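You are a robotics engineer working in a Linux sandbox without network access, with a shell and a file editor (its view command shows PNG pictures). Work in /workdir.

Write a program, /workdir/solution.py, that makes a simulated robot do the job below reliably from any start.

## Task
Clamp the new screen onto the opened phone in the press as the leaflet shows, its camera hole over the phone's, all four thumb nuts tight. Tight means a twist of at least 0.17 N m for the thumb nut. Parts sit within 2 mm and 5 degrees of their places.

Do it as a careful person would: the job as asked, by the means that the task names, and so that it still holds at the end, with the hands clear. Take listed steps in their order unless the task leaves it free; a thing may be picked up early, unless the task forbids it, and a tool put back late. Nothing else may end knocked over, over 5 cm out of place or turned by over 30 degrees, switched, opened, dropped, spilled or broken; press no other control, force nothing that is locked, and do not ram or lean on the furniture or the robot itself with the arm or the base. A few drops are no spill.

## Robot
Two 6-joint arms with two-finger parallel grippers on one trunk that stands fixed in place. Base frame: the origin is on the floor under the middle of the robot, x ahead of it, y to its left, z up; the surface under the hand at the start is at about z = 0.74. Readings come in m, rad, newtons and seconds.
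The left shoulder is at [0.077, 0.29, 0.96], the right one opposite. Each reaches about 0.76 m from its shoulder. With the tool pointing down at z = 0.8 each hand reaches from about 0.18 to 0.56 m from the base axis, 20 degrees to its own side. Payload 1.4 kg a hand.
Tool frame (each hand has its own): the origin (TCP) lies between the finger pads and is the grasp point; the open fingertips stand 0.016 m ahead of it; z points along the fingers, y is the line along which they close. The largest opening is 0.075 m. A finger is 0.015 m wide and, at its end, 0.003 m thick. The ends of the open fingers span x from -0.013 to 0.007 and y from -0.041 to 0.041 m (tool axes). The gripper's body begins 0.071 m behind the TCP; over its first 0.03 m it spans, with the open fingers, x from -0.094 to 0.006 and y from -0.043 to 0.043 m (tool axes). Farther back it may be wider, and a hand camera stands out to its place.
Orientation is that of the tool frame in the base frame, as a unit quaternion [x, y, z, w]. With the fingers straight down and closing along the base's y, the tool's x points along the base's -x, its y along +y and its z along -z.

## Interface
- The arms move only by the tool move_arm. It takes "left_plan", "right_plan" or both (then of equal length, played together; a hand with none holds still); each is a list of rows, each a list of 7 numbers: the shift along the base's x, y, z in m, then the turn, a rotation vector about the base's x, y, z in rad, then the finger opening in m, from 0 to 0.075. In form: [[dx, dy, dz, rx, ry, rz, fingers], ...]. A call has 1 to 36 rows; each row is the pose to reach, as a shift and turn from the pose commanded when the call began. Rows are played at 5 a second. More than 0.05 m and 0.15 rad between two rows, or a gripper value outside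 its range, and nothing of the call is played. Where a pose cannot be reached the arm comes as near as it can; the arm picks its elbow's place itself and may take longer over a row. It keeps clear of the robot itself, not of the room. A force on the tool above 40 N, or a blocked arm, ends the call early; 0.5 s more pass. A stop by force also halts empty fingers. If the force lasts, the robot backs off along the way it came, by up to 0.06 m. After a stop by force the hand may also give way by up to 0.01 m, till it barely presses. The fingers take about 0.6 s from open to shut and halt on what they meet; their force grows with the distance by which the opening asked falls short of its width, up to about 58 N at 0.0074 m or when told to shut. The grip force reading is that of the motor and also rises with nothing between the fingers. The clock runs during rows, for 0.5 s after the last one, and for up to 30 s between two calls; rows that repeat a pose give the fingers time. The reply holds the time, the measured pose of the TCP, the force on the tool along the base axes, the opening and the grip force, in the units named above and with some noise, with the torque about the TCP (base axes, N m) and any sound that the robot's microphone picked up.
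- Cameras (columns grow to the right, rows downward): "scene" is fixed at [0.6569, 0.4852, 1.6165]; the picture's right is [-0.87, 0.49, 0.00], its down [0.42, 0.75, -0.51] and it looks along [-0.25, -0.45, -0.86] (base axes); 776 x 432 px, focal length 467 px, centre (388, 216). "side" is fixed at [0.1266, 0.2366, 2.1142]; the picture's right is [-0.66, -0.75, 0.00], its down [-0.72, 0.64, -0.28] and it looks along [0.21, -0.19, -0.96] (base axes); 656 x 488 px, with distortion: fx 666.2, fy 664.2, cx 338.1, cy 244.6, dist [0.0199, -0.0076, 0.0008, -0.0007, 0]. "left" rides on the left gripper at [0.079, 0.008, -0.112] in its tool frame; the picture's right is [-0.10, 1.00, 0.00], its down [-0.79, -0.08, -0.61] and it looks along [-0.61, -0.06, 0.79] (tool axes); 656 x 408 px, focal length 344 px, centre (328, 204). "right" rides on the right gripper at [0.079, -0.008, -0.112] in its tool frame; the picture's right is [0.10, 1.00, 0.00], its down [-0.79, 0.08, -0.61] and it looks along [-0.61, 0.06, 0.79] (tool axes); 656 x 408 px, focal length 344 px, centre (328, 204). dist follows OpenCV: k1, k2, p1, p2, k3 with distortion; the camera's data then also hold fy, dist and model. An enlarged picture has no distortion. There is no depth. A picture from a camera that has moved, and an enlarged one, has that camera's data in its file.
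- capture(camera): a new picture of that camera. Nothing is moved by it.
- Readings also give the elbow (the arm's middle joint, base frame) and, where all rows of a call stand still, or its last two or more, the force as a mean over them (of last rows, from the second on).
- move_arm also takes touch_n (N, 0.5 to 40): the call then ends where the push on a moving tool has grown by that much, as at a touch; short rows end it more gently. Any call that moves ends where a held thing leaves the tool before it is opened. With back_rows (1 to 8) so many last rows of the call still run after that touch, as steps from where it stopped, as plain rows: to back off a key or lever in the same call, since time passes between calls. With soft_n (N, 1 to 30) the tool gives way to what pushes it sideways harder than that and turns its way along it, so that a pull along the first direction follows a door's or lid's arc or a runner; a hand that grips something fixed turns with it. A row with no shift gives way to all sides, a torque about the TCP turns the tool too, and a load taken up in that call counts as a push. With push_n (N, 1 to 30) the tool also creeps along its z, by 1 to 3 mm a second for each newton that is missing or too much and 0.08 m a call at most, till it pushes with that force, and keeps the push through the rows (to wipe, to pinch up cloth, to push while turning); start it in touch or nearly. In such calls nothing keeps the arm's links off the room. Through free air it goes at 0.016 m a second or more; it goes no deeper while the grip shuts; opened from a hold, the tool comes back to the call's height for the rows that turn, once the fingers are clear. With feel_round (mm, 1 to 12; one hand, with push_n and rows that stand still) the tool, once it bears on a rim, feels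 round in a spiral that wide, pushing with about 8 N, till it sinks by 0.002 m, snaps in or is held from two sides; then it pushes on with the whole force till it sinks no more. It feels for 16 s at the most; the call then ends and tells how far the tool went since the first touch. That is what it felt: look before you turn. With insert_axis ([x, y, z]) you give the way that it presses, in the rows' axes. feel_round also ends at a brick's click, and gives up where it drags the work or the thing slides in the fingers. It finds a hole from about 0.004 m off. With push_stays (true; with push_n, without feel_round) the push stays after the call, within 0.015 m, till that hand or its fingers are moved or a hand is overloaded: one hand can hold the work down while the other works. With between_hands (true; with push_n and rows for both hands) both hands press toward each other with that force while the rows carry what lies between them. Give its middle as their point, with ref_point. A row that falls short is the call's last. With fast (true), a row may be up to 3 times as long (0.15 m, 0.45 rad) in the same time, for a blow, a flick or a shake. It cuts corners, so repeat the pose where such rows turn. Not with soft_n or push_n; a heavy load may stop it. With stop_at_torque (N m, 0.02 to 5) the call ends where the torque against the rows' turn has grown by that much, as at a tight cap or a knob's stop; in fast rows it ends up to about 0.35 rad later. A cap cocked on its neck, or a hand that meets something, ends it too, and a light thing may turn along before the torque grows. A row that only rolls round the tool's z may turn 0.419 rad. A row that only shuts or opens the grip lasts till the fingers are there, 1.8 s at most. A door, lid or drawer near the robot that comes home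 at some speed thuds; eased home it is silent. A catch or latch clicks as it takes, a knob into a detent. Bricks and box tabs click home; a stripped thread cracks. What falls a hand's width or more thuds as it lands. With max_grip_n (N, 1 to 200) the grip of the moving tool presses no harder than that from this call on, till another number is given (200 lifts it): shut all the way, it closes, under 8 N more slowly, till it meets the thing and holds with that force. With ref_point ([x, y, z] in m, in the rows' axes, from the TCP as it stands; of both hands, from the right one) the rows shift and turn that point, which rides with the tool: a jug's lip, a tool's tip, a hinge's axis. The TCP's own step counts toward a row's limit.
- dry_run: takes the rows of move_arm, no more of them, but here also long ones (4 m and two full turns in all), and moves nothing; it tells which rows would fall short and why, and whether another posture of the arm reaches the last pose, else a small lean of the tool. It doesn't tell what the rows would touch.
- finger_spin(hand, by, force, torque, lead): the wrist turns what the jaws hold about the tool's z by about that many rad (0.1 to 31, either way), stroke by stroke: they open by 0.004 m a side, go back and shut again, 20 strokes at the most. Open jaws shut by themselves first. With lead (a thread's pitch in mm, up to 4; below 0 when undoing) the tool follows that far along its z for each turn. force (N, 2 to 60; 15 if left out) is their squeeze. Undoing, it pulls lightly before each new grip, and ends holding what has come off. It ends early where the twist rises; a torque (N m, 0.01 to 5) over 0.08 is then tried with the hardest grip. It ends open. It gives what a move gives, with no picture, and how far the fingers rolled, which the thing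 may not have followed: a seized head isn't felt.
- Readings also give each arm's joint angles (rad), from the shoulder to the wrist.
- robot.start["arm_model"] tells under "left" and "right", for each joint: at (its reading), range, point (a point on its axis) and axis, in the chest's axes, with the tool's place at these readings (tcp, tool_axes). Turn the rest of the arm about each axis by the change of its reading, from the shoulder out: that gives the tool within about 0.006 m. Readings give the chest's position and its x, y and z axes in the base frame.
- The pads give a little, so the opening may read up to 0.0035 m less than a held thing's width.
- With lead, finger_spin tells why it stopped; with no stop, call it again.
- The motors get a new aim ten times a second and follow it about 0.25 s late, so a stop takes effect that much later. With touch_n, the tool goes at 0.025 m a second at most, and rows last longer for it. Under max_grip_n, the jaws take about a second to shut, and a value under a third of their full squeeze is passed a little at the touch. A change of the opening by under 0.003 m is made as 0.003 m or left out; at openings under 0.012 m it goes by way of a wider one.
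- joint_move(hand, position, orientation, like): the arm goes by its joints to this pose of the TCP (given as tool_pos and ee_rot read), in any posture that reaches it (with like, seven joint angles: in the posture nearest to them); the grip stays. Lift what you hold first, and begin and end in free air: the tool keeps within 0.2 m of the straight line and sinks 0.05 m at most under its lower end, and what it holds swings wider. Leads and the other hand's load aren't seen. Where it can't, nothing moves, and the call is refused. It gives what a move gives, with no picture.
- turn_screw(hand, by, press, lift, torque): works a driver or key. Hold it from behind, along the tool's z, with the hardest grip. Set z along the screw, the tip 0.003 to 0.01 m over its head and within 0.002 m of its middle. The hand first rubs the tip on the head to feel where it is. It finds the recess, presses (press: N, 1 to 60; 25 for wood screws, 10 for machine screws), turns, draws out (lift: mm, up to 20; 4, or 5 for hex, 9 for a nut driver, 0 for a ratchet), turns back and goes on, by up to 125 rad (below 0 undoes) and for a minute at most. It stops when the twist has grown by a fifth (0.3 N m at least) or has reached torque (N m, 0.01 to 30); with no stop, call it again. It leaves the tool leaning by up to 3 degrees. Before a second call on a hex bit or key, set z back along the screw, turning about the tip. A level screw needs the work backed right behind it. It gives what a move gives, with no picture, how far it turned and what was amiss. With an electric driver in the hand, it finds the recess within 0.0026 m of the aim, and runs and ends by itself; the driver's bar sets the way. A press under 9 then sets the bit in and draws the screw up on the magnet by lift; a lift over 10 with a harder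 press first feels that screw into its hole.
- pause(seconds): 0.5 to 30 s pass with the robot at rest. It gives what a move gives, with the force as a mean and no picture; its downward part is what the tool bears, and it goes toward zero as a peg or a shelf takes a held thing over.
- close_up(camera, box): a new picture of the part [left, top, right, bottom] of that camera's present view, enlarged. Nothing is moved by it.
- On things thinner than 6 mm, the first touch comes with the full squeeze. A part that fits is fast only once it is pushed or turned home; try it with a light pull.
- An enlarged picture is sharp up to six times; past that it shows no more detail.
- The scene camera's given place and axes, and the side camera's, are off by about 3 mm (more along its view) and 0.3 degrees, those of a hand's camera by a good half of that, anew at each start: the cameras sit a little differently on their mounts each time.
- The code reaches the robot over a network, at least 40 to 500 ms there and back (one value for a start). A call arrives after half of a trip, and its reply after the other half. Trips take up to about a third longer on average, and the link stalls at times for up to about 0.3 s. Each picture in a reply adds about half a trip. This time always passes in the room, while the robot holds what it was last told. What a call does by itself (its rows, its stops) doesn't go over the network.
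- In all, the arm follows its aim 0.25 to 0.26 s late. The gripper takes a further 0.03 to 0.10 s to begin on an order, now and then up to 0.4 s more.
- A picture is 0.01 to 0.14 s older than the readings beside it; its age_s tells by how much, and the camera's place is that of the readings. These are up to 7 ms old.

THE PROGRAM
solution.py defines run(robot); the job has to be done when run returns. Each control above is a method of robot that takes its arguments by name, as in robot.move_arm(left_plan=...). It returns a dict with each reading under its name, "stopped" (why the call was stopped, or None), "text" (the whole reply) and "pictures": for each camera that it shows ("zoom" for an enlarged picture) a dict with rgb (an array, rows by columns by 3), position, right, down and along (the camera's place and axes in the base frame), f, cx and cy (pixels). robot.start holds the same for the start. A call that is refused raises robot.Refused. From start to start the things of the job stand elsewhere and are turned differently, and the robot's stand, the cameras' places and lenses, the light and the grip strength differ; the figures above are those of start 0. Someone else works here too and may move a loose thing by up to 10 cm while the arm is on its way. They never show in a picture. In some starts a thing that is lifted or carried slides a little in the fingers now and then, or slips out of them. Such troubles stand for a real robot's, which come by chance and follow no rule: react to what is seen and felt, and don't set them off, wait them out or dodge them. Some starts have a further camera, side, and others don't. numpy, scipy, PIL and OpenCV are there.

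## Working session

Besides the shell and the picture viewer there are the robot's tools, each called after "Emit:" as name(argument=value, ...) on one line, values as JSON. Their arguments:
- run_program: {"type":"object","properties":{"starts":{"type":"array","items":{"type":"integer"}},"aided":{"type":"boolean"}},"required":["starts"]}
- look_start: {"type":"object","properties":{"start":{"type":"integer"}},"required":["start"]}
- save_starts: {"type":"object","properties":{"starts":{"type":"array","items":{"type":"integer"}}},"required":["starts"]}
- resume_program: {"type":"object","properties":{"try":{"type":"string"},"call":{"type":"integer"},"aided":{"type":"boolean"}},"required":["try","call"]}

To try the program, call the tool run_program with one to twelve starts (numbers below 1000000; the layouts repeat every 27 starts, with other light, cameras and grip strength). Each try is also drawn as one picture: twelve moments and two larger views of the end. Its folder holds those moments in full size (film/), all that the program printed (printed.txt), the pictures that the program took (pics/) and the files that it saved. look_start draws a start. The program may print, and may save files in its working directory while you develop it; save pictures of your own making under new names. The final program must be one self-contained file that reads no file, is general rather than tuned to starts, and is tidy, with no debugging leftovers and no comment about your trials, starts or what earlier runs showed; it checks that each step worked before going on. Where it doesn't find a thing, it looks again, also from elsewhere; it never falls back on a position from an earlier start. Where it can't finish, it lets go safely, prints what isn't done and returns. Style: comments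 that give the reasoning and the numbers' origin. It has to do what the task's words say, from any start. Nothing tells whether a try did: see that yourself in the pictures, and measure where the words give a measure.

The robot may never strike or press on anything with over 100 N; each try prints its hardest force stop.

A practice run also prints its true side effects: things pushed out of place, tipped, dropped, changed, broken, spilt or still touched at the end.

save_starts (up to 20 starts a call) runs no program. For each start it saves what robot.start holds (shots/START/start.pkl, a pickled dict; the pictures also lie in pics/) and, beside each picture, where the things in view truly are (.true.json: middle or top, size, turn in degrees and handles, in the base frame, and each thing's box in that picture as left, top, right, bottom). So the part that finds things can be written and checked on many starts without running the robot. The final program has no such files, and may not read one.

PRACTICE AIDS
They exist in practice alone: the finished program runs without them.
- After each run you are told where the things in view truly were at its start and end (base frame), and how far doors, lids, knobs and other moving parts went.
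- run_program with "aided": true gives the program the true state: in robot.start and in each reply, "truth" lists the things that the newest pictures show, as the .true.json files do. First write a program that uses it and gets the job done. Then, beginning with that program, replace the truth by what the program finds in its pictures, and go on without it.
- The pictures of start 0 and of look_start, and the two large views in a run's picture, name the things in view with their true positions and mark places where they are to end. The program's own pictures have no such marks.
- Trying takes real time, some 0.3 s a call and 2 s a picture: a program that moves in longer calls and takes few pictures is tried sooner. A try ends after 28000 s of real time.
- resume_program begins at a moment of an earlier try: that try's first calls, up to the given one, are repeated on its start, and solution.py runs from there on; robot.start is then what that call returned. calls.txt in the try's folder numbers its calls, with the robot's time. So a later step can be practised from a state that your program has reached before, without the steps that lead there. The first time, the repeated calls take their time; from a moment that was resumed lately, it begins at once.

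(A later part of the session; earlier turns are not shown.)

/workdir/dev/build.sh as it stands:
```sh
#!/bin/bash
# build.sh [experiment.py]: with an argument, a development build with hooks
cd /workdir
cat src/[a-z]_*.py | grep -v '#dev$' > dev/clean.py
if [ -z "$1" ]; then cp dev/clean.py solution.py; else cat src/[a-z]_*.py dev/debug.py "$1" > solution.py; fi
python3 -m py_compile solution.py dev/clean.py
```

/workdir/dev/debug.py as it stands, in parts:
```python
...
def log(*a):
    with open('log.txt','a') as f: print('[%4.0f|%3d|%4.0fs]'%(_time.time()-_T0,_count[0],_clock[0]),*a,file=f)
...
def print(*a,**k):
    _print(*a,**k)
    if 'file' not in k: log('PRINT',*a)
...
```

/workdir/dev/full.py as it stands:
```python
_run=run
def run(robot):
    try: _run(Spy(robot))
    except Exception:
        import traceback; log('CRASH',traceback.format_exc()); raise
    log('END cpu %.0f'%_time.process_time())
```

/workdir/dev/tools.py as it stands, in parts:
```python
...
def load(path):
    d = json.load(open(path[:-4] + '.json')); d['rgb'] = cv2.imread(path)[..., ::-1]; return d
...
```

```bash
cd /workdir; cat src/g_job.py; sed -n 235,256p src/d_arm.py; sed -n 1,12p src/e_bench.py
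```

```text
# -------------------------------------------------------------------------------------------------- handling

NO_PUSH = np.zeros(3)


class Handler(Bench):
    """Takes parts and puts them down."""

    def __init__(self, robot):
        super().__init__(robot)
        self.handled = None                 # the thing that is being worked on

    def travel(self, arm, goal):
        """Goes up, across and down to `goal`, no higher than needed: a part that slips out should not fall far."""
        points, start, things = hand_skin(arm.opening), arm.pose, self.resting()
        if arm.load:
            points = np.vstack([points, arm.grip(HOLDS[arm.load.kind].skin)])
        for z in TABLE + np.arange(.02, .2, .012):
            up, over = (pose.raised(max(z - pose.p[2], 0)) for pose in (start, goal))
            if all(pose(points)[:, 2].min() > TABLE + 15 * MM and gap(pose(points), things) > 14 * MM
                   for pose in [up] + arm.line(up, over, .015)):
                break
        if up.p[2] > start.p[2]:
            arm.move(up, step=.012)
        if np.linalg.norm(goal.p - start.p) > .1:
            arm.latest = np.zeros(6)
        arm.move(over)
        if over.p[2] > goal.p[2]:
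            arm.move(goal, step=.012)

    def park(self, arm):
        if np.linalg.norm(arm.pose.p - arm.rest.p) > .05:
            self.travel(arm, arm.rest)

    def take_turn(self, arm):
        for other in self.arms:
            if other is not arm:
                self.park(other)

    def see(self, arm, thing, zoom=True):
        """Looks from the hand, and makes sure that the thing and the held part show about where they are expected."""
        wanted = [thing] + [arm.load] * bool(arm.load)
        target = thing if thing.kind == 'nut' or not thing.seat else None
        for focus, wide in [(wanted if zoom else (), 1), ((), 2)]:
            shown = self.look(arm, target, focus, wide)
            shown += [self.bed] * any(part.seat for part in shown)
            lost = [part.kind for part in wanted if part not in shown]
            if not lost:
                return
        raise Trouble(f'the {arm.hand} camera does not show the {lost[0]} where it was')

    def vantage(self, tool):
        """Back along the fingers from a tool pose: safe even if the hand is 20 mm off, and with a wide view."""
        pose = tool @ Pose([.015, 0, -.11])
        return pose.raised(max(TABLE + .12 - pose.p[2], 0))

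    def pick(self, arm, thing, grasp, stop):
        def above(more):
            """The tool with its fingertips that far over the part, square to the line along which they close."""
            tool = thing.pose @ grasp
            up = np.cross(np.cross(tool.R[:, 1], [0, 0, 1]), tool.R[:, 1])
            return Pose(tool.p + (hold.height - hold.tip + 8 * MM * askew + more) * up / np.linalg.norm(up), tool.R)

        hold, askew = HOLDS[thing.kind], thing.askew
        self.handled, thing.pose = thing, stop.pose
        self.take_turn(arm)
        arm.opening = min(stop.opening, WIDE_OPEN)
        self.travel(arm, self.vantage(thing.pose @ grasp))
        self.see(arm, thing, zoom=False)
        self.travel(arm, above(.02))
        self.see(arm, thing)
        for _ in range(3):
            arm.move(above(4 * MM), step=.006)
            arm.settle(above(4 * MM), 1.2 * MM, rise=.4)
            self.see(arm, thing)
            off, across = arm.pose.minus(above(4 * MM)), arm.pose.R[:, 1]
            miss = np.linalg.norm([off[:3] @ across, .5 * off[:3] @ np.cross(across, [0, 0, 1]), *.03 * off[3:]])
            if miss < 1.5 * MM:
                break
        log('  over', d6(off))  #dev
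        if miss > 4 * MM:
            raise Trouble(f'the {arm.hand} hand does not get over the {thing.kind}')
        tool = thing.pose @ grasp
        if hold.tip and not askew:
            arm.move(tool, step=.004)
            arm.settle(tool, 1.2 * MM, rise=1)
        else:
            trays = self.all('parts tray') + self.all('phone tray')
            if abs(across[2]) > .2:         # the ground stops the lower finger; closer to the part it gets farther
                arm.touch_down(tool)
                arm.set_fingers(hold.width + 2 * MM)
            elif any(gap(tool.raised(3 * MM)(hand_skin(arm.opening + more * MM)), trays) <= 0 for more in (-6, 0, 6)):
                # A tray's rim is under a finger: the fingers go down to it, then closer to the part, then on.
                lowest = tool(hand_skin(arm.opening))[:, 2].min()
                arm.move(tool.raised(max(TABLE + RIM - 1.5 * MM - lowest, 0)), step=.004, push=NO_PUSH)
                arm.set_fingers(hold.width + 2 * MM)
            arm.touch_down(tool)
        arm.set_fingers(0, hold.force)
        log('  closed', mm([arm.width]), d6(arm.pose.minus(tool)), arm.force)  #dev
        if not -4.5 * MM < arm.width - hold.width < 1.5 * MM:
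            raise Trouble(f'the fingers did not close on the {thing.kind}')
        arm.load, arm.grip = thing, grasp.inv()
        if askew:                           # the hand may have stopped short, but the fingers centre and square the part
            lies, middle = arm.pose.inv() @ thing.pose, thing.solids[0].centre
            axes = turn(np.cross(lies.R @ (grasp.R[:, 1] * [1, 1, 0]), [0, 1, 0])) @ lies.R
            arm.grip = Pose(lies(middle) * [1, 0, 1] - axes @ middle, axes)
        if thing.kind == 'pad':             # it is squeezed narrower, and would else seem farther from the camera
            thing.solids = pad(arm.width / MM + .5)
        arm.move(arm.pose.raised(.02), step=.005)
        if thing not in self.look(arm, focus=[thing]) and thing not in self.look(arm, wide=2):
            raise Trouble(f'the {thing.kind} does not show in the fingers')
        log('  grip', d6(arm.grip.inv().minus(grasp)))  #dev

    def release(self, arm, opening):
        thing = arm.load
        thing.pose = arm.pose @ arm.grip
        arm.set_fingers(opening)
        arm.load, thing.solids = None, MODELS[thing.kind]
        arm.move(arm.pose.raised(.025), step=.006)

    def put_down(self, arm, stop):
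        thing = arm.load
        self.travel(arm, stop.pose.raised(.02) @ arm.grip.inv())
        self.look(arm)
        arm.touch_down(stop.pose @ arm.grip.inv())
        self.release(arm, stop.opening)
        thing.pose = flat(*thing.pose.p[:2], TABLE, thing.pose.yaw)

    def hover(self, arm, pose, within):
        """Brings the held part to a pose over the press, by sight."""
        for _ in range(3):
            arm.move(pose @ arm.grip.inv(), step=.006)
            arm.settle(pose @ arm.grip.inv(), within)
            self.see(arm, self.bed)
            miss = np.linalg.norm(arm.load.pose.minus(pose) * [1, 1, .7, .03, .06, .06])
            if miss < 1.3 * within:
                break
        log('  hover', d6(arm.load.pose.minus(pose)))  #dev
        if miss > 4 * MM:
            raise Trouble(f'the {arm.hand} arm does not get the {arm.load.kind} over its place')

    def slide_in(self, arm, goal):
        """Lays a flat part between the guides, which leave it less room than the arm can hit.

        So it goes in with one corner first and is slid against the guides, which then line it up."""
        side, level = arm.side, goal.p[2] - TABLE
        corner = self.bed.pose @ Pose([-63 * MM, side * 30 * MM, level])

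        def tilted(ahead, inward, height, pitch, roll):
            shift = np.array([ahead * MM, -side * inward * MM, GUIDE_TOP - level + height * MM])
            return corner @ Pose(shift, turn([-side * roll * DEG, -pitch * DEG, 0])) @ corner.inv() @ goal

        deep, pitch, roll, down = (-2.8, 3, 6, -1.5) if arm.load.kind == 'screen' else (-7, 5, 10, 0)
        self.travel(arm, tilted(9, 5, 32, pitch, roll) @ arm.grip.inv())
        self.see(arm, self.bed)
        self.hover(arm, tilted(9, 5, 4, pitch, roll), 1.3 * MM)
        for way, push in [((3, 5, deep, pitch, roll), (0, 0, 0)),
                          ((0, 5, deep, pitch, roll), (-1.5, 0, down)),
                          ((0, 4, deep, 0, roll), (-1.2, 0, down)),
                          ((0, 0, deep, 0, roll), (-.6, 1.5, down)),
                          ((0, 0, deep, 0, 0), (-.4, 1.2, down))]:
            arm.move(tilted(*way) @ arm.grip.inv(), step=.005, push=np.array(push) * [1, side, 1])
            self.see(arm, self.bed)
        return goal

    def thread_on(self, arm, goal):
        """Sets the plate or a nut on the studs, and returns where it seems to belong.

        The hand's camera looks nearly level, and may misjudge the studs' distance by 4 mm.  So the part is rubbed
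        lightly to and fro on their tops, along the line of sight, till it sinks."""
        part = arm.load
        top = goal.raised(TABLE + STUD_TOP - goal.p[2] - (4 * MM if part.kind == 'plate' else 0))
        self.travel(arm, top.raised(.02) @ arm.grip.inv())
        self.see(arm, self.bed)
        sight = (top.p - (arm.pose @ arm.lens).p) * [1, 1, 0]
        for rub in [(0, 2, 4), (-4, -2, 0, 2), (4, 2, 0, -2, -4)]:
            poses = [Pose(top.p + along * MM * sight / np.linalg.norm(sight), top.R) for along in rub]
            self.hover(arm, poses[0].raised(3 * MM), .8 * MM)
            for pose in poses:
                arm.move(pose.raised(-1.5 * MM) @ arm.grip.inv(), step=.0015, push=np.array([0, 0, -.7]))
                log('  rub', d6((arm.pose @ arm.grip).minus(top)), arm.force)  #dev
                if (arm.pose @ arm.grip).p[2] < top.p[2] - 2.7 * MM:
                    return Pose([*(arm.pose @ arm.grip).p[:2], goal.p[2]], goal.R)
            arm.move(arm.pose.raised(6 * MM), step=.003)
        return goal

    def insert(self, arm, stop):
        """Puts the held part into the press, and lets go only when it is seen to be down all round."""
        thing = arm.load
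        # How far off and how high (mm) the camera may make it seem; stuck on a stud's step the plate is 5 mm high.
        play, height = {'nut': (6.5, 1.5), 'plate': (3.5, 3.5)}.get(thing.kind, (3, 1.6))
        for _ in range(3):
            if thing.kind in ('nut', 'plate'):
                tool = self.thread_on(arm, stop.pose) @ arm.grip.inv()
            else:
                tool = self.slide_in(arm, stop.pose) @ arm.grip.inv()
            if not arm.touch_down(tool) or thing.kind == 'plate':
                arm.jiggle(tool)
                arm.touch_down(tool)
            self.see(arm, self.bed)
            miss = thing.pose.p - stop.pose.p
            corners = thing.pose(np.array(CORNERS) @ np.diag(thing.high)[:2])[:, 2] - stop.pose.p[2]
            log('  end', d6(thing.pose.minus(stop.pose)), mm(corners), arm.force, tr(thing.kind)[:1] if thing.kind != 'nut' else '')  #dev
            if np.linalg.norm(miss[:2]) < play * MM and (miss[2] if thing.kind in ('nut', 'plate') else corners.max()) < height * MM:
                break
        else:
            raise Trouble(f'the {thing.kind} does not go down in the press')
        self.release(arm, stop.opening)
        thing.pose = thing.seat = stop.pose
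        self.see(arm, thing)
        log('  placed', d6(thing.pose.minus(stop.pose)))  #dev

    def bring(self, thing, goal, aside=False):
        """Brings a part to its place in the press, or for now `aside` to the mat."""
        for _ in range(4):
            arm, grasp, start, end, final = plan(self, thing, goal, aside)
            log('plan', thing.kind, describe((arm, grasp, start, end, final)))  #dev
            self.pick(arm, thing, grasp, start)
            if final:
                return self.insert(arm, end)
            self.put_down(arm, end)
            if aside:
                return
        raise Trouble(f'no way to the press was found for the {thing.kind}')

    def let_go(self, arm):
        """After a mishap: frees the hand without dropping anything."""
        arm.wait()
        if arm.load and abs(arm.width - HOLDS[arm.load.kind].width) < 6 * MM:
            self.put_down(arm, plan_relief(self, arm, arm.load.kind, arm.grip.inv(), Pose(R=arm.load.pose.R) if arm.load.askew else Pose()))
        elif arm.opening == 0 and arm.width > 3 * MM:
            arm.set_fingers(arm.width + 12 * MM)
        arm.load = None
        if arm.pose.p[2] < TABLE + .09:
            arm.move(arm.pose.raised(.04), step=.008)


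class Spanner:
    """A hand that turns a nut on its stud stroke by stroke.  It leans, so it goes round the nut as on a cone."""

    def __init__(self, handler, nut, longest):
        self.handler, self.nut, handler.handled = handler, nut, nut
        self.arm, self.grasp, self.first, self.last = plan_strokes(handler, nut, longest)
        self.heading, self.strokes = self.first, 0
        log('strokes', self.arm.hand, 'lean %.0f' % (np.arccos(-self.grasp.R[2, 2]) / DEG), dg([self.first, self.last]))  #dev
        handler.take_turn(self.arm)
        self.arm.opening = STROKE_OPENING
        for heading in np.linspace(self.last, self.first, 3):       # the readings' error changes on the way
            handler.travel(self.arm, self.tool(heading).raised(.03))
            self.gauge()
        self.arm.move(self.tool(self.first), step=.006)

    def tool(self, heading):
        return flat(*self.nut.seat.p, heading) @ self.grasp

    def gauge(self):
        """Looks at the nut's height.  Counting turns is more exact, unless the nut has not followed the fingers."""
        self.handler.see(self.arm, self.nut)
        log('  gauge', mm(self.nut.pose.p - self.nut.seat.p), mm([self.nut.seat.p[2] - TABLE]), nut_yaw(self.nut))  #dev
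        if abs(self.nut.pose.p[2] - self.nut.seat.p[2]) > .8 * MM:
            self.nut.seat = flat(*self.nut.seat.p[:2], TABLE + np.clip(self.nut.pose.p[2] - TABLE, NUT_DOWN, NUT_SET_ON))

    def swing(self, end, brisk, **options):
        """Goes round to the heading `end`, by 17 or 4 degrees a row; brisk rows start and end gently."""
        count = int(abs(end - self.heading) / (17 if brisk else 4) / DEG) + 1
        shares = np.linspace(0, 1, count + 1 + brisk)[1:]
        shares -= brisk * np.sin(2 * np.pi * shares) / 12
        whole = self.arm.move(*[self.tool(self.heading + (end - self.heading) * share) for share in shares],
                              step=.15, fast=brisk, **options)
        self.heading = end + wrap((self.arm.pose @ self.grasp.inv()).yaw - end)
        return whole

    def grip(self, force):
        """Shuts the fingers on the nut.  Counting on the readings alone, they would drift off it in time."""
        arm = self.arm
        for attempt in range(4):
            if attempt or force > 30 or self.strokes % 6 == 0:
                self.gauge()
                arm.settle(self.tool(self.first), 2 * MM, rise=1)
            before = arm.pose  #dev
            arm.set_fingers(0, force)
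            if -4.5 * MM < arm.width - HOLDS['nut'].width < 1.5 * MM:
                return
            log('  MISSED', mm([arm.width]), d6(before.minus(self.tool(self.first))), d6(arm.pose.minus(before)))  #dev
            arm.set_fingers(STROKE_OPENING)
        raise Trouble('the fingers do not close on a nut')

    def stroke(self, most, brisk, force, torque):
        """Grips the nut and turns by `most` at the most.  Returns how far, and whether the nut held against it."""
        arm, nut = self.arm, self.nut
        if self.strokes:
            self.swing(self.first, True)
        self.grip(force)
        before = arm.pose.minus(self.tool(self.first))  #dev
        whole = self.swing(max(self.last, self.first - most), brisk, push=NO_PUSH, stop_at_torque=torque)
        angle, self.strokes = self.first - self.heading, self.strokes + 1
        if not brisk or not whole or self.strokes % 6 == 1: log('  stroke %.0f' % (angle / DEG), whole, d6(before), 'end', d6(arm.pose.minus(self.tool(self.heading))), mm([arm.width]), _robot[0][arm.hand + '_grip_force'], arm.force, arm.torque * 100, nut_yaw(nut))  #dev
        if arm.width < HOLDS['nut'].width - 4.5 * MM:
            raise Trouble('the fingers slipped off a nut')
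        nut.seat = nut.seat.raised(max(-PITCH * angle / (2 * np.pi), TABLE + NUT_DOWN - nut.seat.p[2]))
        arm.opening = STROKE_OPENING
        return angle, not whole or arm.torque[2] > .75 * torque       # weak fingers slip before the stop is reached

    def leave(self):
        self.arm.move(self.arm.pose.raised(.025), step=.006)
        self.gauge()
                break
        return self.pose.p[2] < pose.p[2] + 2 * MM

    def jiggle(self, pose):
        """Presses lightly down while pushing and twisting to all sides, for a part that hangs on an edge."""
        for k in range(6):
            aside = np.array([np.cos(2.5 * k), np.sin(2.5 * k)])
            self.move(pose.moved(np.r_[MM * aside, 0, 0, 0, (-1) ** k * DEG]), push=np.r_[1.2 * aside, -1.5])

    def wait(self):
        """Lets the hand come to rest: after a quick move it swings for another 0.3 s."""
        self.note(self.robot.pause(seconds=.5))

    def set_fingers(self, opening, force=None):
        self.opening = min(opening, WIDE_OPEN)
        self.play([self.aim], **({'max_grip_n': force} if force else {}))

    @property
    def rest(self):
        """The arm folded away to its own side, where it hides little from a camera above the table."""
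        heading = self.side * 60 * DEG
        return Pose([*self.base[:2] + .19 * np.array([np.cos(heading), np.sin(heading)]), TABLE + .16], leaning(heading, 0))

# ------------------------------------------------------------------------------------------------ the bench

# The turn after which each thing looks the same (0: any turn).
PERIOD = {'bed': np.pi, 'pad': np.pi, 'plate': np.pi, 'phone': 2 * np.pi, 'screen': 2 * np.pi, 'nut': 0,
          'parts tray': np.pi, 'phone tray': np.pi}
COUNTS = {'bed': 1, 'parts tray': 1, 'phone tray': 1, 'screen': 1, 'phone': 1, 'plate': 1, 'pad': 1, 'nut': 4}
RIVALS = {'screen': 'phone', 'parts tray': 'phone tray', 'phone tray': 'parts tray'}     # look-alikes
WORK_AREA = (.20, -.55), (.74, .55)       # the part of the table that the arms can work on
# The share of its outline that has to show for a thing to count as found anywhere, and as seen where it is
# expected.  A thing in full view gives 0.8 to 1; the best match in clutter gives up to 0.7.
FOUND, SEEN = .75, .60
```

```bash
cd /workdir; sed -n 118,137p src/b_models.py; sed -n 22,85p src/c_vision.py; cat runs/048_start61/calls.txt | head -20; cat runs/048_start61/printed.txt; tail -30 runs/048_start61/solution.py
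```

```text
              spot(8.9, 9, at=(51.5, 0), cue='dark')],
    'screen': [slab(125.9, 59.9, 0, 3, 5, .4, cue='white'),
               patch(93.7, 51.4, 3, at=(-.7, 0), cue='dark'),
               spot(8.9, 3, at=(52.6, 0), cue='dark', weight=4)],      # the hole alone tells the ends apart
    'plate': [slab(51.7, 13.7, 12, 36, 1.2, .8, cue='dark', weight=2),         # the handle; the rest hardly shows
              slab(131.7, 123.8, 0, 12, opaque=False, hard=True),
              patch(131.7, 123.8, 11.8, cue='clear', weight=.5),
              patch(118, 54, 4, cue='clear', weight=.15)]
    + [spot(7.6, 11.8, at=at, cue='any') for at in STUDS],
    'nut': [disc(23.6, 4.4, 15, .4, cue='brass'), disc(12.6, 0, 4.4, .4, cue='brass', weight=.5),
            spot(8, 15, cue='dark'), spot(8, -.05, cue='dark')],
    'parts tray': tray(220, 226),
    # One half of this tray has a low block, which hardly shows; so both halves are taken to have it.
    'phone tray': tray(200, 226) + [slab(116, 50, 4, 11, at=(0, y), opaque=False, hard=True) for y in (45, -45)],
}

# Heights over the table.
GUIDE_TOP, STUD_TOP = 33.8 * MM, 58 * MM
LEVELS = {'pad': 14 * MM, 'phone': 22 * MM, 'screen': 31 * MM, 'plate': 34 * MM}     # undersides, in the leaflet's order
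NUT_SET_ON, NUT_DOWN, PITCH = 52 * MM, 46 * MM, 1 * MM       # a nut's underside before and after its six turns
    @property
    def pose(self):
        return self.carrier.pose @ self.offset


def given_pose(picture):
    """The camera's pose as the robot tells it; the axes come rounded and are made square again."""
    u, _, vt = np.linalg.svd(np.array([picture['right'], picture['down'], picture['along']], float).T)
    return Pose(picture['position'], u @ vt)


class View:
    """A picture from the camera `name`, which sits at `lens` on the body `mount`."""

    def __init__(self, picture, mount, lens=Pose(), name=None):
        self.rgb = np.ascontiguousarray(picture['rgb'], np.float32)
        self.size = np.array(self.rgb.shape[1::-1])
        self.f = float(picture['f'])
        self.centre = np.array([picture['cx'], picture['cy']]) - .5       # pixel k covers k to k + 1
        self.mount, self.lens, self.name = mount, lens, name

    @property
    def pose(self):
        return self.mount.pose @ self.lens

    def project(self, points):
        local = self.pose.inv()(points)
        depth = np.maximum(local[..., 2], 1e-3)
        return local[..., :2] / depth[..., None] * self.f + self.centre, depth

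    def rays(self, pixels):
        xy = (np.asarray(pixels) - self.centre) / self.f
        return np.concatenate([xy, np.ones_like(xy[..., :1])], -1) @ self.pose.R.T

    def slopes(self, points, directions, pivot):
        """How far the points' pixels move along `directions` for a small change of pose about `pivot`."""
        pixels, depth = self.project(points)
        slope = np.c_[directions * self.f, ((self.centre - pixels) * directions).sum(1)] / depth[:, None]
        slope = slope @ self.pose.R.T
        return np.c_[slope, np.cross(points - pivot, slope)]

    def levelled(self, low, high, z, pixel):
        """The picture as if the camera looked straight down: there a thing looks the same wherever it lies."""
        eye = self.pose.p
        f = (eye[2] - z) / pixel
        size = np.ceil((np.array(high) - low) / pixel).astype(int)
        picture = {'rgb': np.zeros((size[1], size[0], 3)), 'f': f,
                   'cx': (eye[0] - low[0]) / pixel, 'cy': (high[1] - eye[1]) / pixel}
        level = View(picture, Body([], Pose(eye, np.diag([1., -1, -1]))))
        source, depth = self.project(eye + level.rays(np.dstack(np.meshgrid(*map(np.arange, size)))))
        blur = max(0.4 * pixel * self.f / (np.median(depth) * (eye[2] - z)), 0.1)
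        level.rgb = cv2.remap(cv2.GaussianBlur(self.rgb, (0, 0), blur), source.astype(np.float32), None,
                              cv2.INTER_LINEAR, borderMode=cv2.BORDER_REPLICATE)
        return level


class Outline:
    """Points on the outlines of some bodies that a view should show, with their outward normals."""

    def __init__(self, view, bodies, hiding=(), spacing=4.0):
        self.view, self.bodies = view, bodies
        self.keep(np.concatenate([self.trace(b, s, spacing) for b, body in enumerate(bodies)
                                  for s, solid in enumerate(body.solids) if solid.cue is not None]))
        self.whole = self.weight.sum()
1 0.1 s capture
2 0.8 s close_up
3 1.4 s close_up
4 1.7 s close_up
5 2.0 s close_up
6 2.3 s close_up
7 3.0 s close_up
8 3.2 s close_up
9 3.6 s close_up
10 4.2 s close_up
11 5.5 s close_up
12 6.3 s close_up
13 6.7 s close_up
14 7.0 s close_up
15 7.1 s close_up
16 7.3 s close_up
17 7.5 s close_up
18 8.6 s pause
19 13.1 s move_arm
20 14.2 s pause
The screen is clamped on and all four nuts are tight.
    return rebuild(R,st)
def nut_yaw(nut):
    c=[t for t in _truth[0] if 'nut' in t['name']]
    if not c: return ''
    t=min(c,key=lambda t:np.linalg.norm(np.array(t['centre'][:2])-nut.pose.p[:2])); return 'T %s %s'%(t['yaw'],t['foot_top_z'][0])
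_TN={'bed':'press bed','pad':'press pad','plate':'press plate','phone':'opened phone','screen':'rimmed','nut':'nut','parts tray':'tray','phone tray':'tray'}
_known={}
def errors(B):
    for t in _truth[0]: _known[(t['name'],round(t['centre'][0],2),round(t['centre'][1],2))]=t
    out=[]; ref=np.zeros(2)
    for th in sorted(B.things,key=lambda t:t.kind!='bed'):
        c=[t for t in _truth[0] if _TN[th.kind] in t['name']] or [t for t in _known.values() if _TN[th.kind] in t['name']]
        if not c: out.append(th.kind+' ?'); continue
        t=min(c,key=lambda t:np.linalg.norm(np.array(t['centre'][:2])-th.pose.p[:2])); e=th.pose((th.low+th.high)/2)[:2]-t['centre'][:2]-ref
        if th.kind=='bed': ref=e
        y=wrap(th.pose.yaw-(t['yaw']+90)*DEG,PERIOD[th.kind] or 1e-9)/DEG
        out.append('%s%s %.0f,%.0f,%.0f'%('!!'*bool(th.kind!='bed' and np.linalg.norm(e)>.007 or abs(y)>4),th.kind[:3],*e*1000,y))
    log('ERRORS',' | '.join(out),'missing',B.missing())
_ts=Job.take_stock
def take_stock(s): _ts(s); errors(s)
Job.take_stock=take_stock
_steps=Job.steps
Job.steps=lambda s:[x for x in _steps(s) if x[0].startswith(('sight','right'))]
_work=Job.work
def work(s):
    _work(s); errors(s)
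    for kind in ('pad','screen'):
        try: log('plan',kind,describe(plan(s,s.loose(kind),s.bed.pose.raised(LEVELS[kind]))))
        except Trouble as e: log('PLANFAIL',e)
Job.work=work
```

```bash
cd /workdir; cat dev/full.py >> dev/x4.py; ls shots/61 shots/61/pics; python3 - <<'E'
import json,glob,re,numpy as np
TN={'bed':'press bed','pad':'press pad','plate':'press plate','phone':'opened phone','screen':'rimmed','nut':'nut'}
for s in (55,61,65,68,71,82,83,91,108,116,123,126):
    T={}
    for f in glob.glob('shots/%d/pics/*.true.json'%s):
        d=json.load(open(f)); d=d if isinstance(d,list) else d.get('things',d)
        for t in d: T[(t['name'],tuple(np.round(t['centre'],3)))]=t
    L=open('runs/048_start%d/log.txt'%s).read()
    line=[l for l in L.split('\n') if '] stock' in l][-1]
    bed=re.findall(r'find \w+ bed .*\(([-\d.]+) ([-\d.]+) 0.0\)y([-\d.]+)',L)[-1]
    tb=[t for t in T.values() if 'press bed' in t['name']]
    ref=np.array([float(bed[0]),float(bed[1])])-np.array(tb[0]['centre'][:2])*1000 if tb else np.zeros(2)
    out=[]
    for k,x,y,z,yaw in re.findall(r'(\w+) \(([-\d.]+) ([-\d.]+) ([-\d.]+)\)y([-\d.]+)',line):
        c=[t for t in T.values() if TN[k] in t['name']]
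        if not c: out.append(k+' ?'); continue
        p=np.array([float(x),float(y)])
        t=min(c,key=lambda t:np.linalg.norm(np.array(t['centre'][:2])*1000-p))
        e=p-np.array(t['centre'][:2])*1000-ref
        per={'nut':1e-9,'pad':180,'plate':180}.get(k,360)
        dy=(float(yaw)-t['yaw']-90+per/2)%per-per/2
        out.append('%s %.0f,%.0f,%.0f'%(k[:3],*e,dy))
    print(s,'ref',ref.round(0),' | '.join(out))
E
```

```text
shots/61:
pics
start.pkl

shots/61/pics:
000_left.json
000_left.png
000_left.true.json
000_right.json
000_right.png
000_right.true.json
000_scene.json
000_scene.png
000_scene.true.json
000_side.json
000_side.png
000_side.true.json
55 ref [0. 0.] screen ? | phone ? | plate ? | pad ? | nut ? | nut ? | nut ? | nut ?
61 ref [0. 5.] scr -1,-1,-0 | pho -1,-0,0 | pla 1,-1,0 | pad 1,-0,0 | nut 0,-0,0 | nut 1,-0,-0 | nut 1,-1,-0 | nut 2,-1,0
65 ref [0. 6.] scr 3,1,0 | pho 1,0,0 | pla -0,-0,-0 | pad -2,0,-0 | nut -2,1,0 | nut -1,1,0 | nut -1,1,-0 | nut -2,1,-0
68 ref [1. 1.] scr 0,-1,0 | pho -0,-1,0 | pla 0,-1,-0 | pad -0,-0,-0 | nut 1,1,0 | nut -0,0,0 | nut 0,0,0 | nut 0,0,-0
71 ref [2. 2.] scr 2,0,0 | pho 0,-0,0 | pla 0,-0,0 | pad -1,-0,0 | nut 0,0,0 | nut -0,0,0 | nut -0,0,0 | nut -0,0,0
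82 ref [ -1. -10.] scr -0,-2,-0 | pho -0,-0,-0 | pla -1,-0,-0 | pad -0,1,-0 | nut -0,1,0 | nut -1,1,-0 | nut 0,1,0 | nut -0,1,-0
83 ref [2. 4.] scr 0,1,0 | pho -0,-0,0 | pla -1,0,0 | pad -1,0,-0 | nut -0,0,-0 | nut -0,0,0 | nut -0,0,0 | nut -0,0,0
91 ref [ 8. -2.] scr 4,-1,-0 | pho 1,-1,0 | pla 0,-1,-0 | pad -1,0,-0 | nut -1,1,0 | nut -1,1,0 | nut -1,1,-0 | nut -1,1,0
108 ref [-2. -7.] nut 2,4,-0 | nut 2,3,-0 | nut 2,4,-0 | nut 2,3,0 | scr 1,-0,-0 | pho 1,-0,-0 | pad -1,-1,-1 | pla 0,6,0
116 ref [ 4. -4.] scr 0,-0,0 | pho -1,-0,-0 | pla 2,-2,0 | pad 1,-1,0 | nut 0,-0,-0 | nut 1,-1,-0 | nut 1,-1,0 | nut 2,-1,0
123 ref [-3. -6.] scr 0,-1,-0 | pho -0,-0,-0 | pla 0,0,-0 | pad 1,-0,-0 | nut 0,-0,0 | nut -0,-0,0 | nut 0,0,0 | nut -0,-0,0
126 ref [ 1. -1.] scr 3,6,0 | pho 2,6,-0 | pla -0,-0,-0 | pad 0,0,-0 | nut -0,-0,0 | nut -0,-0,0 | nut 0,-0,0 | nut -0,-0,-0
```

```bash
cd /workdir; cp -r src dev/src_049; dev/build.sh dev/full.py; cat dev/mkdrop.sh
```

```text
#!/bin/bash
# mkdrop.sh "{'nut':8}" "(.1,1)" "('sight','laying','setting')"
cd /workdir; (sed "s/__DROPS__/$1/; s/__RANGE__/$2/; s/__ONLY__/$3/" dev/drop.py; cat dev/full.py) > dev/x2.py; dev/build.sh dev/x2.py
```

Emit:
run_program(starts=[55,65,71,108,126,37,57,92,60,73], aided=true)

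```text
start 55: the program ran to its end; ended at 1685 s after 999 calls; force stops 0; side effects: none; picture: runs/049_start55/film.png
truly, at the start (base frame, m): red press pad middle [0.513, -0.33, 0.748], turned -90.0 degrees; gold opened phone middle [0.525, 0.112, 0.748], turned -96.0 degrees; white-rimmed screen middle [0.476, 0.198, 0.753], turned -24.0 degrees; clear press plate middle [0.514, -0.222, 0.762], turned -90.0 degrees; thumb nut middle [0.41, -0.179, 0.751], turned -90.0 degrees; thumb nut middle [0.41, -0.231, 0.751], turned -90.0 degrees; thumb nut middle [0.41, -0.283, 0.751], turned -90.0 degrees; thumb nut middle [0.409, -0.335, 0.751], turned -90.0 degrees; blue parts tray middle [0.489, -0.257, 0.745], turned -90.0 degrees; screen press bed middle [0.51, -0.06, 0.769], turned -90.0 degrees; blue parts tray middle [0.53, 0.158, 0.745], turned -96.0 degrees
truly, at the end (base frame, m): red press pad middle [0.51, -0.06, 0.758], turned -90.0 degrees; gold opened phone middle [0.51, -0.06, 0.766], turned -90.0 degrees; white-rimmed screen middle [0.51, -0.06, 0.772], turned -90.0 degrees; clear press plate middle [0.509, -0.061, 0.792], turned -90.0 degrees; thumb nut middle [0.552, -0.01, 0.793], turned -139.0 degrees; thumb nut middle [0.468, -0.11, 0.793], turned -110.0 degrees; thumb nut middle [0.468, -0.01, 0.793], turned -107.0 degrees; thumb nut middle [0.552, -0.11, 0.793], turned -95.0 degrees; blue parts tray middle [0.489, -0.257, 0.745], turned -90.0 degrees
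The screen is clamped on and all four nuts are tight.

start 65: the program ran to its end; ended at 1630 s after 995 calls; force stops 0; side effects: none; picture: runs/049_start65/film.png
truly, at the start (base frame, m): red press pad middle [0.567, -0.333, 0.748], turned -89.0 degrees; gold opened phone middle [0.569, 0.107, 0.748], turned -92.0 degrees; white-rimmed screen middle [0.594, 0.223, 0.752], turned -101.0 degrees; clear press plate middle [0.565, -0.225, 0.762], turned -89.0 degrees; thumb nut middle [0.461, -0.185, 0.751], turned -89.0 degrees; thumb nut middle [0.462, -0.237, 0.751], turned -89.0 degrees; thumb nut middle [0.462, -0.289, 0.751], turned -89.0 degrees; thumb nut middle [0.463, -0.341, 0.751], turned -89.0 degrees; screen press bed middle [0.56, -0.06, 0.769], turned -90.0 degrees; blue parts tray middle [0.57, 0.153, 0.745], turned -92.0 degrees
truly, at the end (base frame, m): red press pad middle [0.56, -0.06, 0.758], turned -90.0 degrees; gold opened phone middle [0.56, -0.06, 0.766], turned -90.0 degrees; white-rimmed screen middle [0.56, -0.06, 0.772], turned -90.0 degrees; clear press plate middle [0.56, -0.06, 0.792], turned -90.0 degrees; thumb nut middle [0.518, -0.11, 0.793], turned -81.0 degrees; thumb nut middle [0.602, -0.01, 0.793], turned -176.0 degrees; thumb nut middle [0.602, -0.11, 0.793], turned -86.0 degrees; thumb nut middle [0.518, -0.01, 0.793], turned -123.0 degrees
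The screen is clamped on and all four nuts are tight.

start 71: the program ran to its end; ended at 2002 s after 1113 calls; force stops 0; side effects: none; picture: runs/049_start71/film.png
truly, at the start (base frame, m): red press pad middle [0.578, -0.287, 0.748], turned -89.0 degrees; gold opened phone middle [0.532, 0.198, 0.748], turned -73.0 degrees; white-rimmed screen middle [0.523, 0.251, 0.754], turned -85.0 degrees; clear press plate middle [0.575, -0.179, 0.762], turned -89.0 degrees; thumb nut middle [0.47, -0.14, 0.751], turned -89.0 degrees; thumb nut middle [0.471, -0.192, 0.751], turned -89.0 degrees; thumb nut middle [0.473, -0.244, 0.751], turned -89.0 degrees; thumb nut middle [0.474, -0.296, 0.751], turned -89.0 degrees; screen press bed middle [0.56, -0.01, 0.769], turned -90.0 degrees; blue parts tray middle [0.519, 0.242, 0.745], turned -73.0 degrees; blue parts tray middle [0.551, -0.216, 0.745], turned -89.0 degrees
truly, at the end (base frame, m): red press pad middle [0.56, -0.01, 0.758], turned -90.0 degrees; gold opened phone middle [0.56, -0.01, 0.766], turned -90.0 degrees; white-rimmed screen middle [0.56, -0.01, 0.772], turned -90.0 degrees; clear press plate middle [0.559, -0.01, 0.792], turned -91.0 degrees; thumb nut middle [0.517, -0.06, 0.793], turned -102.0 degrees; thumb nut middle [0.601, 0.04, 0.793], turned -154.0 degrees; thumb nut middle [0.517, 0.04, 0.793], turned -136.0 degrees; thumb nut middle [0.601, -0.06, 0.793], turned -102.0 degrees; blue parts tray middle [0.519, 0.242, 0.745], turned -73.0 degrees
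Trouble in laying in the screen: the left arm stopped: stopped in row 6 (left hand): the held thing left the tool; the commanded pose is now the measured one.
Trouble in running down nut 2: the fingers do not close on a nut.
The screen is clamped on and all four nuts are tight.

start 108: the program ran to its end; ended at 1807 s after 1087 calls; force stops 0; side effects: none; picture: runs/049_start108/film.png
truly, at the start (base frame, m): red press pad middle [0.515, -0.192, 0.748], turned -95.0 degrees; gold opened phone middle [0.535, 0.25, 0.748], turned -84.0 degrees; white-rimmed screen middle [0.53, 0.26, 0.754], turned -175.0 degrees; clear press plate middle [0.525, -0.085, 0.762], turned -95.0 degrees; thumb nut middle [0.426, -0.033, 0.751], turned -95.0 degrees; thumb nut middle [0.421, -0.085, 0.751], turned -95.0 degrees; thumb nut middle [0.416, -0.137, 0.751], turned -95.0 degrees; thumb nut middle [0.411, -0.188, 0.751], turned -95.0 degrees; screen press bed middle [0.51, 0.09, 0.769], turned -90.0 degrees; blue parts tray middle [0.53, 0.296, 0.745], turned -84.0 degrees; blue parts tray middle [0.497, -0.118, 0.745], turned -95.0 degrees
truly, at the end (base frame, m): red press pad middle [0.51, 0.09, 0.758], turned -90.0 degrees; gold opened phone middle [0.509, 0.091, 0.766], turned -90.0 degrees; white-rimmed screen middle [0.509, 0.091, 0.772], turned -90.0 degrees; clear press plate middle [0.509, 0.091, 0.792], turned -90.0 degrees; thumb nut middle [0.552, 0.14, 0.793], turned -134.0 degrees; thumb nut middle [0.552, 0.04, 0.793], turned -110.0 degrees; thumb nut middle [0.468, 0.04, 0.793], turned -111.0 degrees; thumb nut middle [0.468, 0.14, 0.793], turned -143.0 degrees; blue parts tray middle [0.531, 0.296, 0.745], turned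 -84.0 degrees
Trouble in laying in the phone: the left arm stopped: stopped in row 1 (left hand): the held thing left the tool; the commanded pose is now the measured one.
The screen is clamped on and all four nuts are tight.

start 126: the program ran to its end; ended at 1535 s after 1090 calls; force stops 0; side effects: none; picture: runs/049_start126/film.png
truly, at the start (base frame, m): red press pad middle [0.581, -0.394, 0.748], turned -78.0 degrees; gold opened phone middle [0.543, 0.078, 0.748], turned -84.0 degrees; white-rimmed screen middle [0.506, 0.093, 0.754], turned 104.0 degrees; clear press plate middle [0.559, -0.288, 0.762], turned -78.0 degrees; thumb nut middle [0.449, -0.268, 0.751], turned -78.0 degrees; thumb nut middle [0.459, -0.319, 0.751], turned -78.0 degrees; thumb nut middle [0.47, -0.37, 0.751], turned -78.0 degrees; thumb nut middle [0.48, -0.421, 0.751], turned -78.0 degrees; blue parts tray middle [0.539, 0.124, 0.745], turned -84.0 degrees; screen press bed middle [0.56, -0.11, 0.769], turned -90.0 degrees; blue parts tray middle [0.542, -0.328, 0.745], turned -78.0 degrees
truly, at the end (base frame, m): red press pad middle [0.559, -0.11, 0.758], turned -90.0 degrees; gold opened phone middle [0.56, -0.11, 0.766], turned -90.0 degrees; white-rimmed screen middle [0.56, -0.11, 0.772], turned -90.0 degrees; clear press plate middle [0.561, -0.11, 0.792], turned -90.0 degrees; thumb nut middle [0.518, -0.16, 0.793], turned -103.0 degrees; thumb nut middle [0.602, -0.06, 0.793], turned -121.0 degrees; thumb nut middle [0.602, -0.16, 0.793], turned -98.0 degrees; thumb nut middle [0.518, -0.06, 0.793], turned -78.0 degrees; blue parts tray middle [0.542, -0.328, 0.745], turned -78.0 degrees
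Trouble in laying in the phone: no arm can bring the screen to its place.
Trouble in laying in the phone: no arm can bring the screen to its place.
Trouble in setting on nut 3: the right camera does not show the nut where it was.
The screen is clamped on and all four nuts are tight.

start 37: the program ran to its end; ended at 1762 s after 947 calls; force stops 0; side effects: none; picture: runs/049_start37/film.png
truly, at the start (base frame, m): red press pad middle [0.535, -0.392, 0.748], turned -90.0 degrees; gold opened phone middle [0.523, 0.055, 0.748], turned -90.0 degrees; white-rimmed screen middle [0.455, 0.099, 0.754], turned 13.0 degrees; clear press plate middle [0.535, -0.284, 0.762], turned -90.0 degrees; thumb nut middle [0.431, -0.242, 0.751], turned -90.0 degrees; thumb nut middle [0.431, -0.294, 0.751], turned -90.0 degrees; thumb nut middle [0.431, -0.346, 0.751], turned -90.0 degrees; thumb nut middle [0.431, -0.398, 0.751], turned -90.0 degrees; blue parts tray middle [0.522, 0.101, 0.745], turned -90.0 degrees; screen press bed middle [0.51, -0.11, 0.769], turned -90.0 degrees; blue parts tray middle [0.51, -0.32, 0.745], turned -90.0 degrees
truly, at the end (base frame, m): red press pad middle [0.509, -0.11, 0.758], turned -90.0 degrees; gold opened phone middle [0.51, -0.11, 0.766], turned -90.0 degrees; white-rimmed screen middle [0.509, -0.11, 0.772], turned -90.0 degrees; clear press plate middle [0.51, -0.11, 0.792], turned -90.0 degrees; thumb nut middle [0.552, -0.06, 0.793], turned 103.0 degrees; thumb nut middle [0.467, -0.16, 0.793], turned -93.0 degrees; thumb nut middle [0.551, -0.16, 0.793], turned -101.0 degrees; thumb nut middle [0.468, -0.06, 0.793], turned -87.0 degrees; blue parts tray middle [0.51, -0.32, 0.745],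 turned -90.0 degrees
Trouble in laying in the screen: the right camera does not show the screen where it was.
The screen is clamped on and all four nuts are tight.

start 57: the program ran to its end; ended at 2016 s after 1150 calls; force stops 0; side effects: none; picture: runs/049_start57/film.png
truly, at the start (base frame, m): red press pad middle [0.535, -0.342, 0.748], turned -90.0 degrees; gold opened phone middle [0.526, 0.13, 0.748], turned -72.0 degrees; white-rimmed screen middle [0.482, 0.158, 0.754], turned 24.0 degrees; clear press plate middle [0.535, -0.234, 0.762], turned -90.0 degrees; thumb nut middle [0.431, -0.192, 0.751], turned -90.0 degrees; thumb nut middle [0.431, -0.244, 0.751], turned -90.0 degrees; thumb nut middle [0.431, -0.296, 0.751], turned -90.0 degrees; thumb nut middle [0.431, -0.348, 0.751], turned -90.0 degrees; screen press bed middle [0.51, -0.06, 0.769], turned -90.0 degrees; blue parts tray middle [0.512, 0.173, 0.745], turned -72.0 degrees; blue parts tray middle [0.51, -0.27, 0.745], turned -90.0 degrees
truly, at the end (base frame, m): red press pad middle [0.51, -0.06, 0.758], turned -90.0 degrees; gold opened phone middle [0.509, -0.06, 0.766], turned -90.0 degrees; white-rimmed screen middle [0.51, -0.06, 0.772], turned -89.0 degrees; clear press plate middle [0.51, -0.06, 0.792], turned -91.0 degrees; thumb nut middle [0.468, -0.01, 0.793], turned 68.0 degrees; thumb nut middle [0.468, -0.11, 0.793], turned -132.0 degrees; thumb nut middle [0.552, -0.01, 0.793], turned -103.0 degrees; thumb nut middle [0.552, -0.11, 0.793], turned -89.0 degrees; blue parts tray middle [0.509, -0.27, 0.745], turned -90.0 degrees
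Trouble in setting on nut 2: the right arm stopped: stopped in row 5 (right hand): the held thing left the tool; the commanded pose is now the measured one.
The screen is clamped on and all four nuts are tight.

start 92: the program ran to its end; ended at 1787 s after 968 calls; force stops 0; side effects: none; picture: runs/049_start92/film.png
truly, at the start (base frame, m): red press pad middle [0.567, -0.333, 0.748], turned -89.0 degrees; gold opened phone middle [0.569, 0.107, 0.748], turned -92.0 degrees; white-rimmed screen middle [0.594, 0.223, 0.752], turned -101.0 degrees; clear press plate middle [0.565, -0.225, 0.762], turned -89.0 degrees; thumb nut middle [0.461, -0.185, 0.751], turned -89.0 degrees; thumb nut middle [0.462, -0.237, 0.751], turned -89.0 degrees; thumb nut middle [0.462, -0.289, 0.751], turned -89.0 degrees; thumb nut middle [0.463, -0.341, 0.751], turned -89.0 degrees; blue parts tray middle [0.541, -0.262, 0.745], turned -89.0 degrees; screen press bed middle [0.56, -0.06, 0.769], turned -90.0 degrees; blue parts tray middle [0.57, 0.153, 0.745], turned -92.0 degrees
truly, at the end (base frame, m): red press pad middle [0.56, -0.06, 0.758], turned -90.0 degrees; gold opened phone middle [0.56, -0.06, 0.766], turned -90.0 degrees; white-rimmed screen middle [0.56, -0.06, 0.772], turned -90.0 degrees; clear press plate middle [0.56, -0.06, 0.792], turned -90.0 degrees; thumb nut middle [0.602, -0.11, 0.793], turned -126.0 degrees; thumb nut middle [0.602, -0.01, 0.793], turned -142.0 degrees; thumb nut middle [0.518, -0.01, 0.793], turned -131.0 degrees; thumb nut middle [0.518, -0.11, 0.793], turned -92.0 degrees
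Trouble in setting on nut 3: the right camera does not show the nut where it was.
The screen is clamped on and all four nuts are tight.

start 60: the program ran to its end; ended at 1577 s after 954 calls; force stops 0; side effects: none; picture: runs/049_start60/film.png
truly, at the start (base frame, m): red press pad middle [0.585, -0.279, 0.748], turned -88.0 degrees; gold opened phone middle [0.536, 0.171, 0.748], turned -84.0 degrees; white-rimmed screen middle [0.507, 0.194, 0.754], turned 37.0 degrees; clear press plate middle [0.581, -0.171, 0.762], turned -88.0 degrees; thumb nut middle [0.476, -0.133, 0.751], turned -88.0 degrees; thumb nut middle [0.478, -0.185, 0.751], turned -88.0 degrees; thumb nut middle [0.479, -0.237, 0.751], turned -88.0 degrees; thumb nut middle [0.481, -0.289, 0.751], turned -88.0 degrees; blue parts tray middle [0.558, -0.208, 0.745], turned -88.0 degrees; screen press bed middle [0.56, -0.01, 0.769], turned -90.0 degrees; blue parts tray middle [0.531, 0.217, 0.745], turned -84.0 degrees
truly, at the end (base frame, m): red press pad middle [0.56, -0.01, 0.758], turned -90.0 degrees; gold opened phone middle [0.56, -0.01, 0.766], turned -90.0 degrees; white-rimmed screen middle [0.559, -0.01, 0.772], turned -90.0 degrees; clear press plate middle [0.559, -0.01, 0.792], turned -90.0 degrees; thumb nut middle [0.601, 0.04, 0.793], turned -136.0 degrees; thumb nut middle [0.602, -0.06, 0.793], turned -115.0 degrees; thumb nut middle [0.518, -0.06, 0.793], turned -95.0 degrees; thumb nut middle [0.517, 0.04, 0.793], turned -102.0 degrees
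The screen is clamped on and all four nuts are tight.

start 73: the program ran to its end; ended at 1722 s after 961 calls; force stops 0; side effects: none; picture: runs/049_start73/film.png
truly, at the start (base frame, m): red press pad middle [0.522, -0.246, 0.748], turned -99.0 degrees; gold opened phone middle [0.461, 0.222, 0.748], turned -89.0 degrees; white-rimmed screen middle [0.476, 0.246, 0.754], turned -42.0 degrees; clear press plate middle [0.538, -0.14, 0.762], turned -99.0 degrees; thumb nut middle [0.441, -0.082, 0.751], turned -99.0 degrees; thumb nut middle [0.433, -0.134, 0.751], turned -99.0 degrees; thumb nut middle [0.426, -0.185, 0.751], turned -99.0 degrees; thumb nut middle [0.418, -0.237, 0.751], turned -99.0 degrees; screen press bed middle [0.51, 0.04, 0.769], turned -90.0 degrees; blue parts tray middle [0.461, 0.268, 0.745], turned -89.0 degrees; blue parts tray middle [0.508, -0.171, 0.745], turned -99.0 degrees
truly, at the end (base frame, m): red press pad middle [0.51, 0.04, 0.758], turned -90.0 degrees; gold opened phone middle [0.509, 0.041, 0.766], turned -90.0 degrees; white-rimmed screen middle [0.51, 0.04, 0.772], turned -90.0 degrees; clear press plate middle [0.51, 0.04, 0.792], turned -90.0 degrees; thumb nut middle [0.468, 0.09, 0.793], turned -131.0 degrees; thumb nut middle [0.552, -0.01, 0.793], turned 180.0 degrees; thumb nut middle [0.468, -0.01, 0.793], turned -153.0 degrees; thumb nut middle [0.552, 0.09, 0.793], turned 168.0 degrees; blue parts tray middle [0.461, 0.268, 0.745], turned -89.0 degrees
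The screen is clamped on and all four nuts are tight.
```

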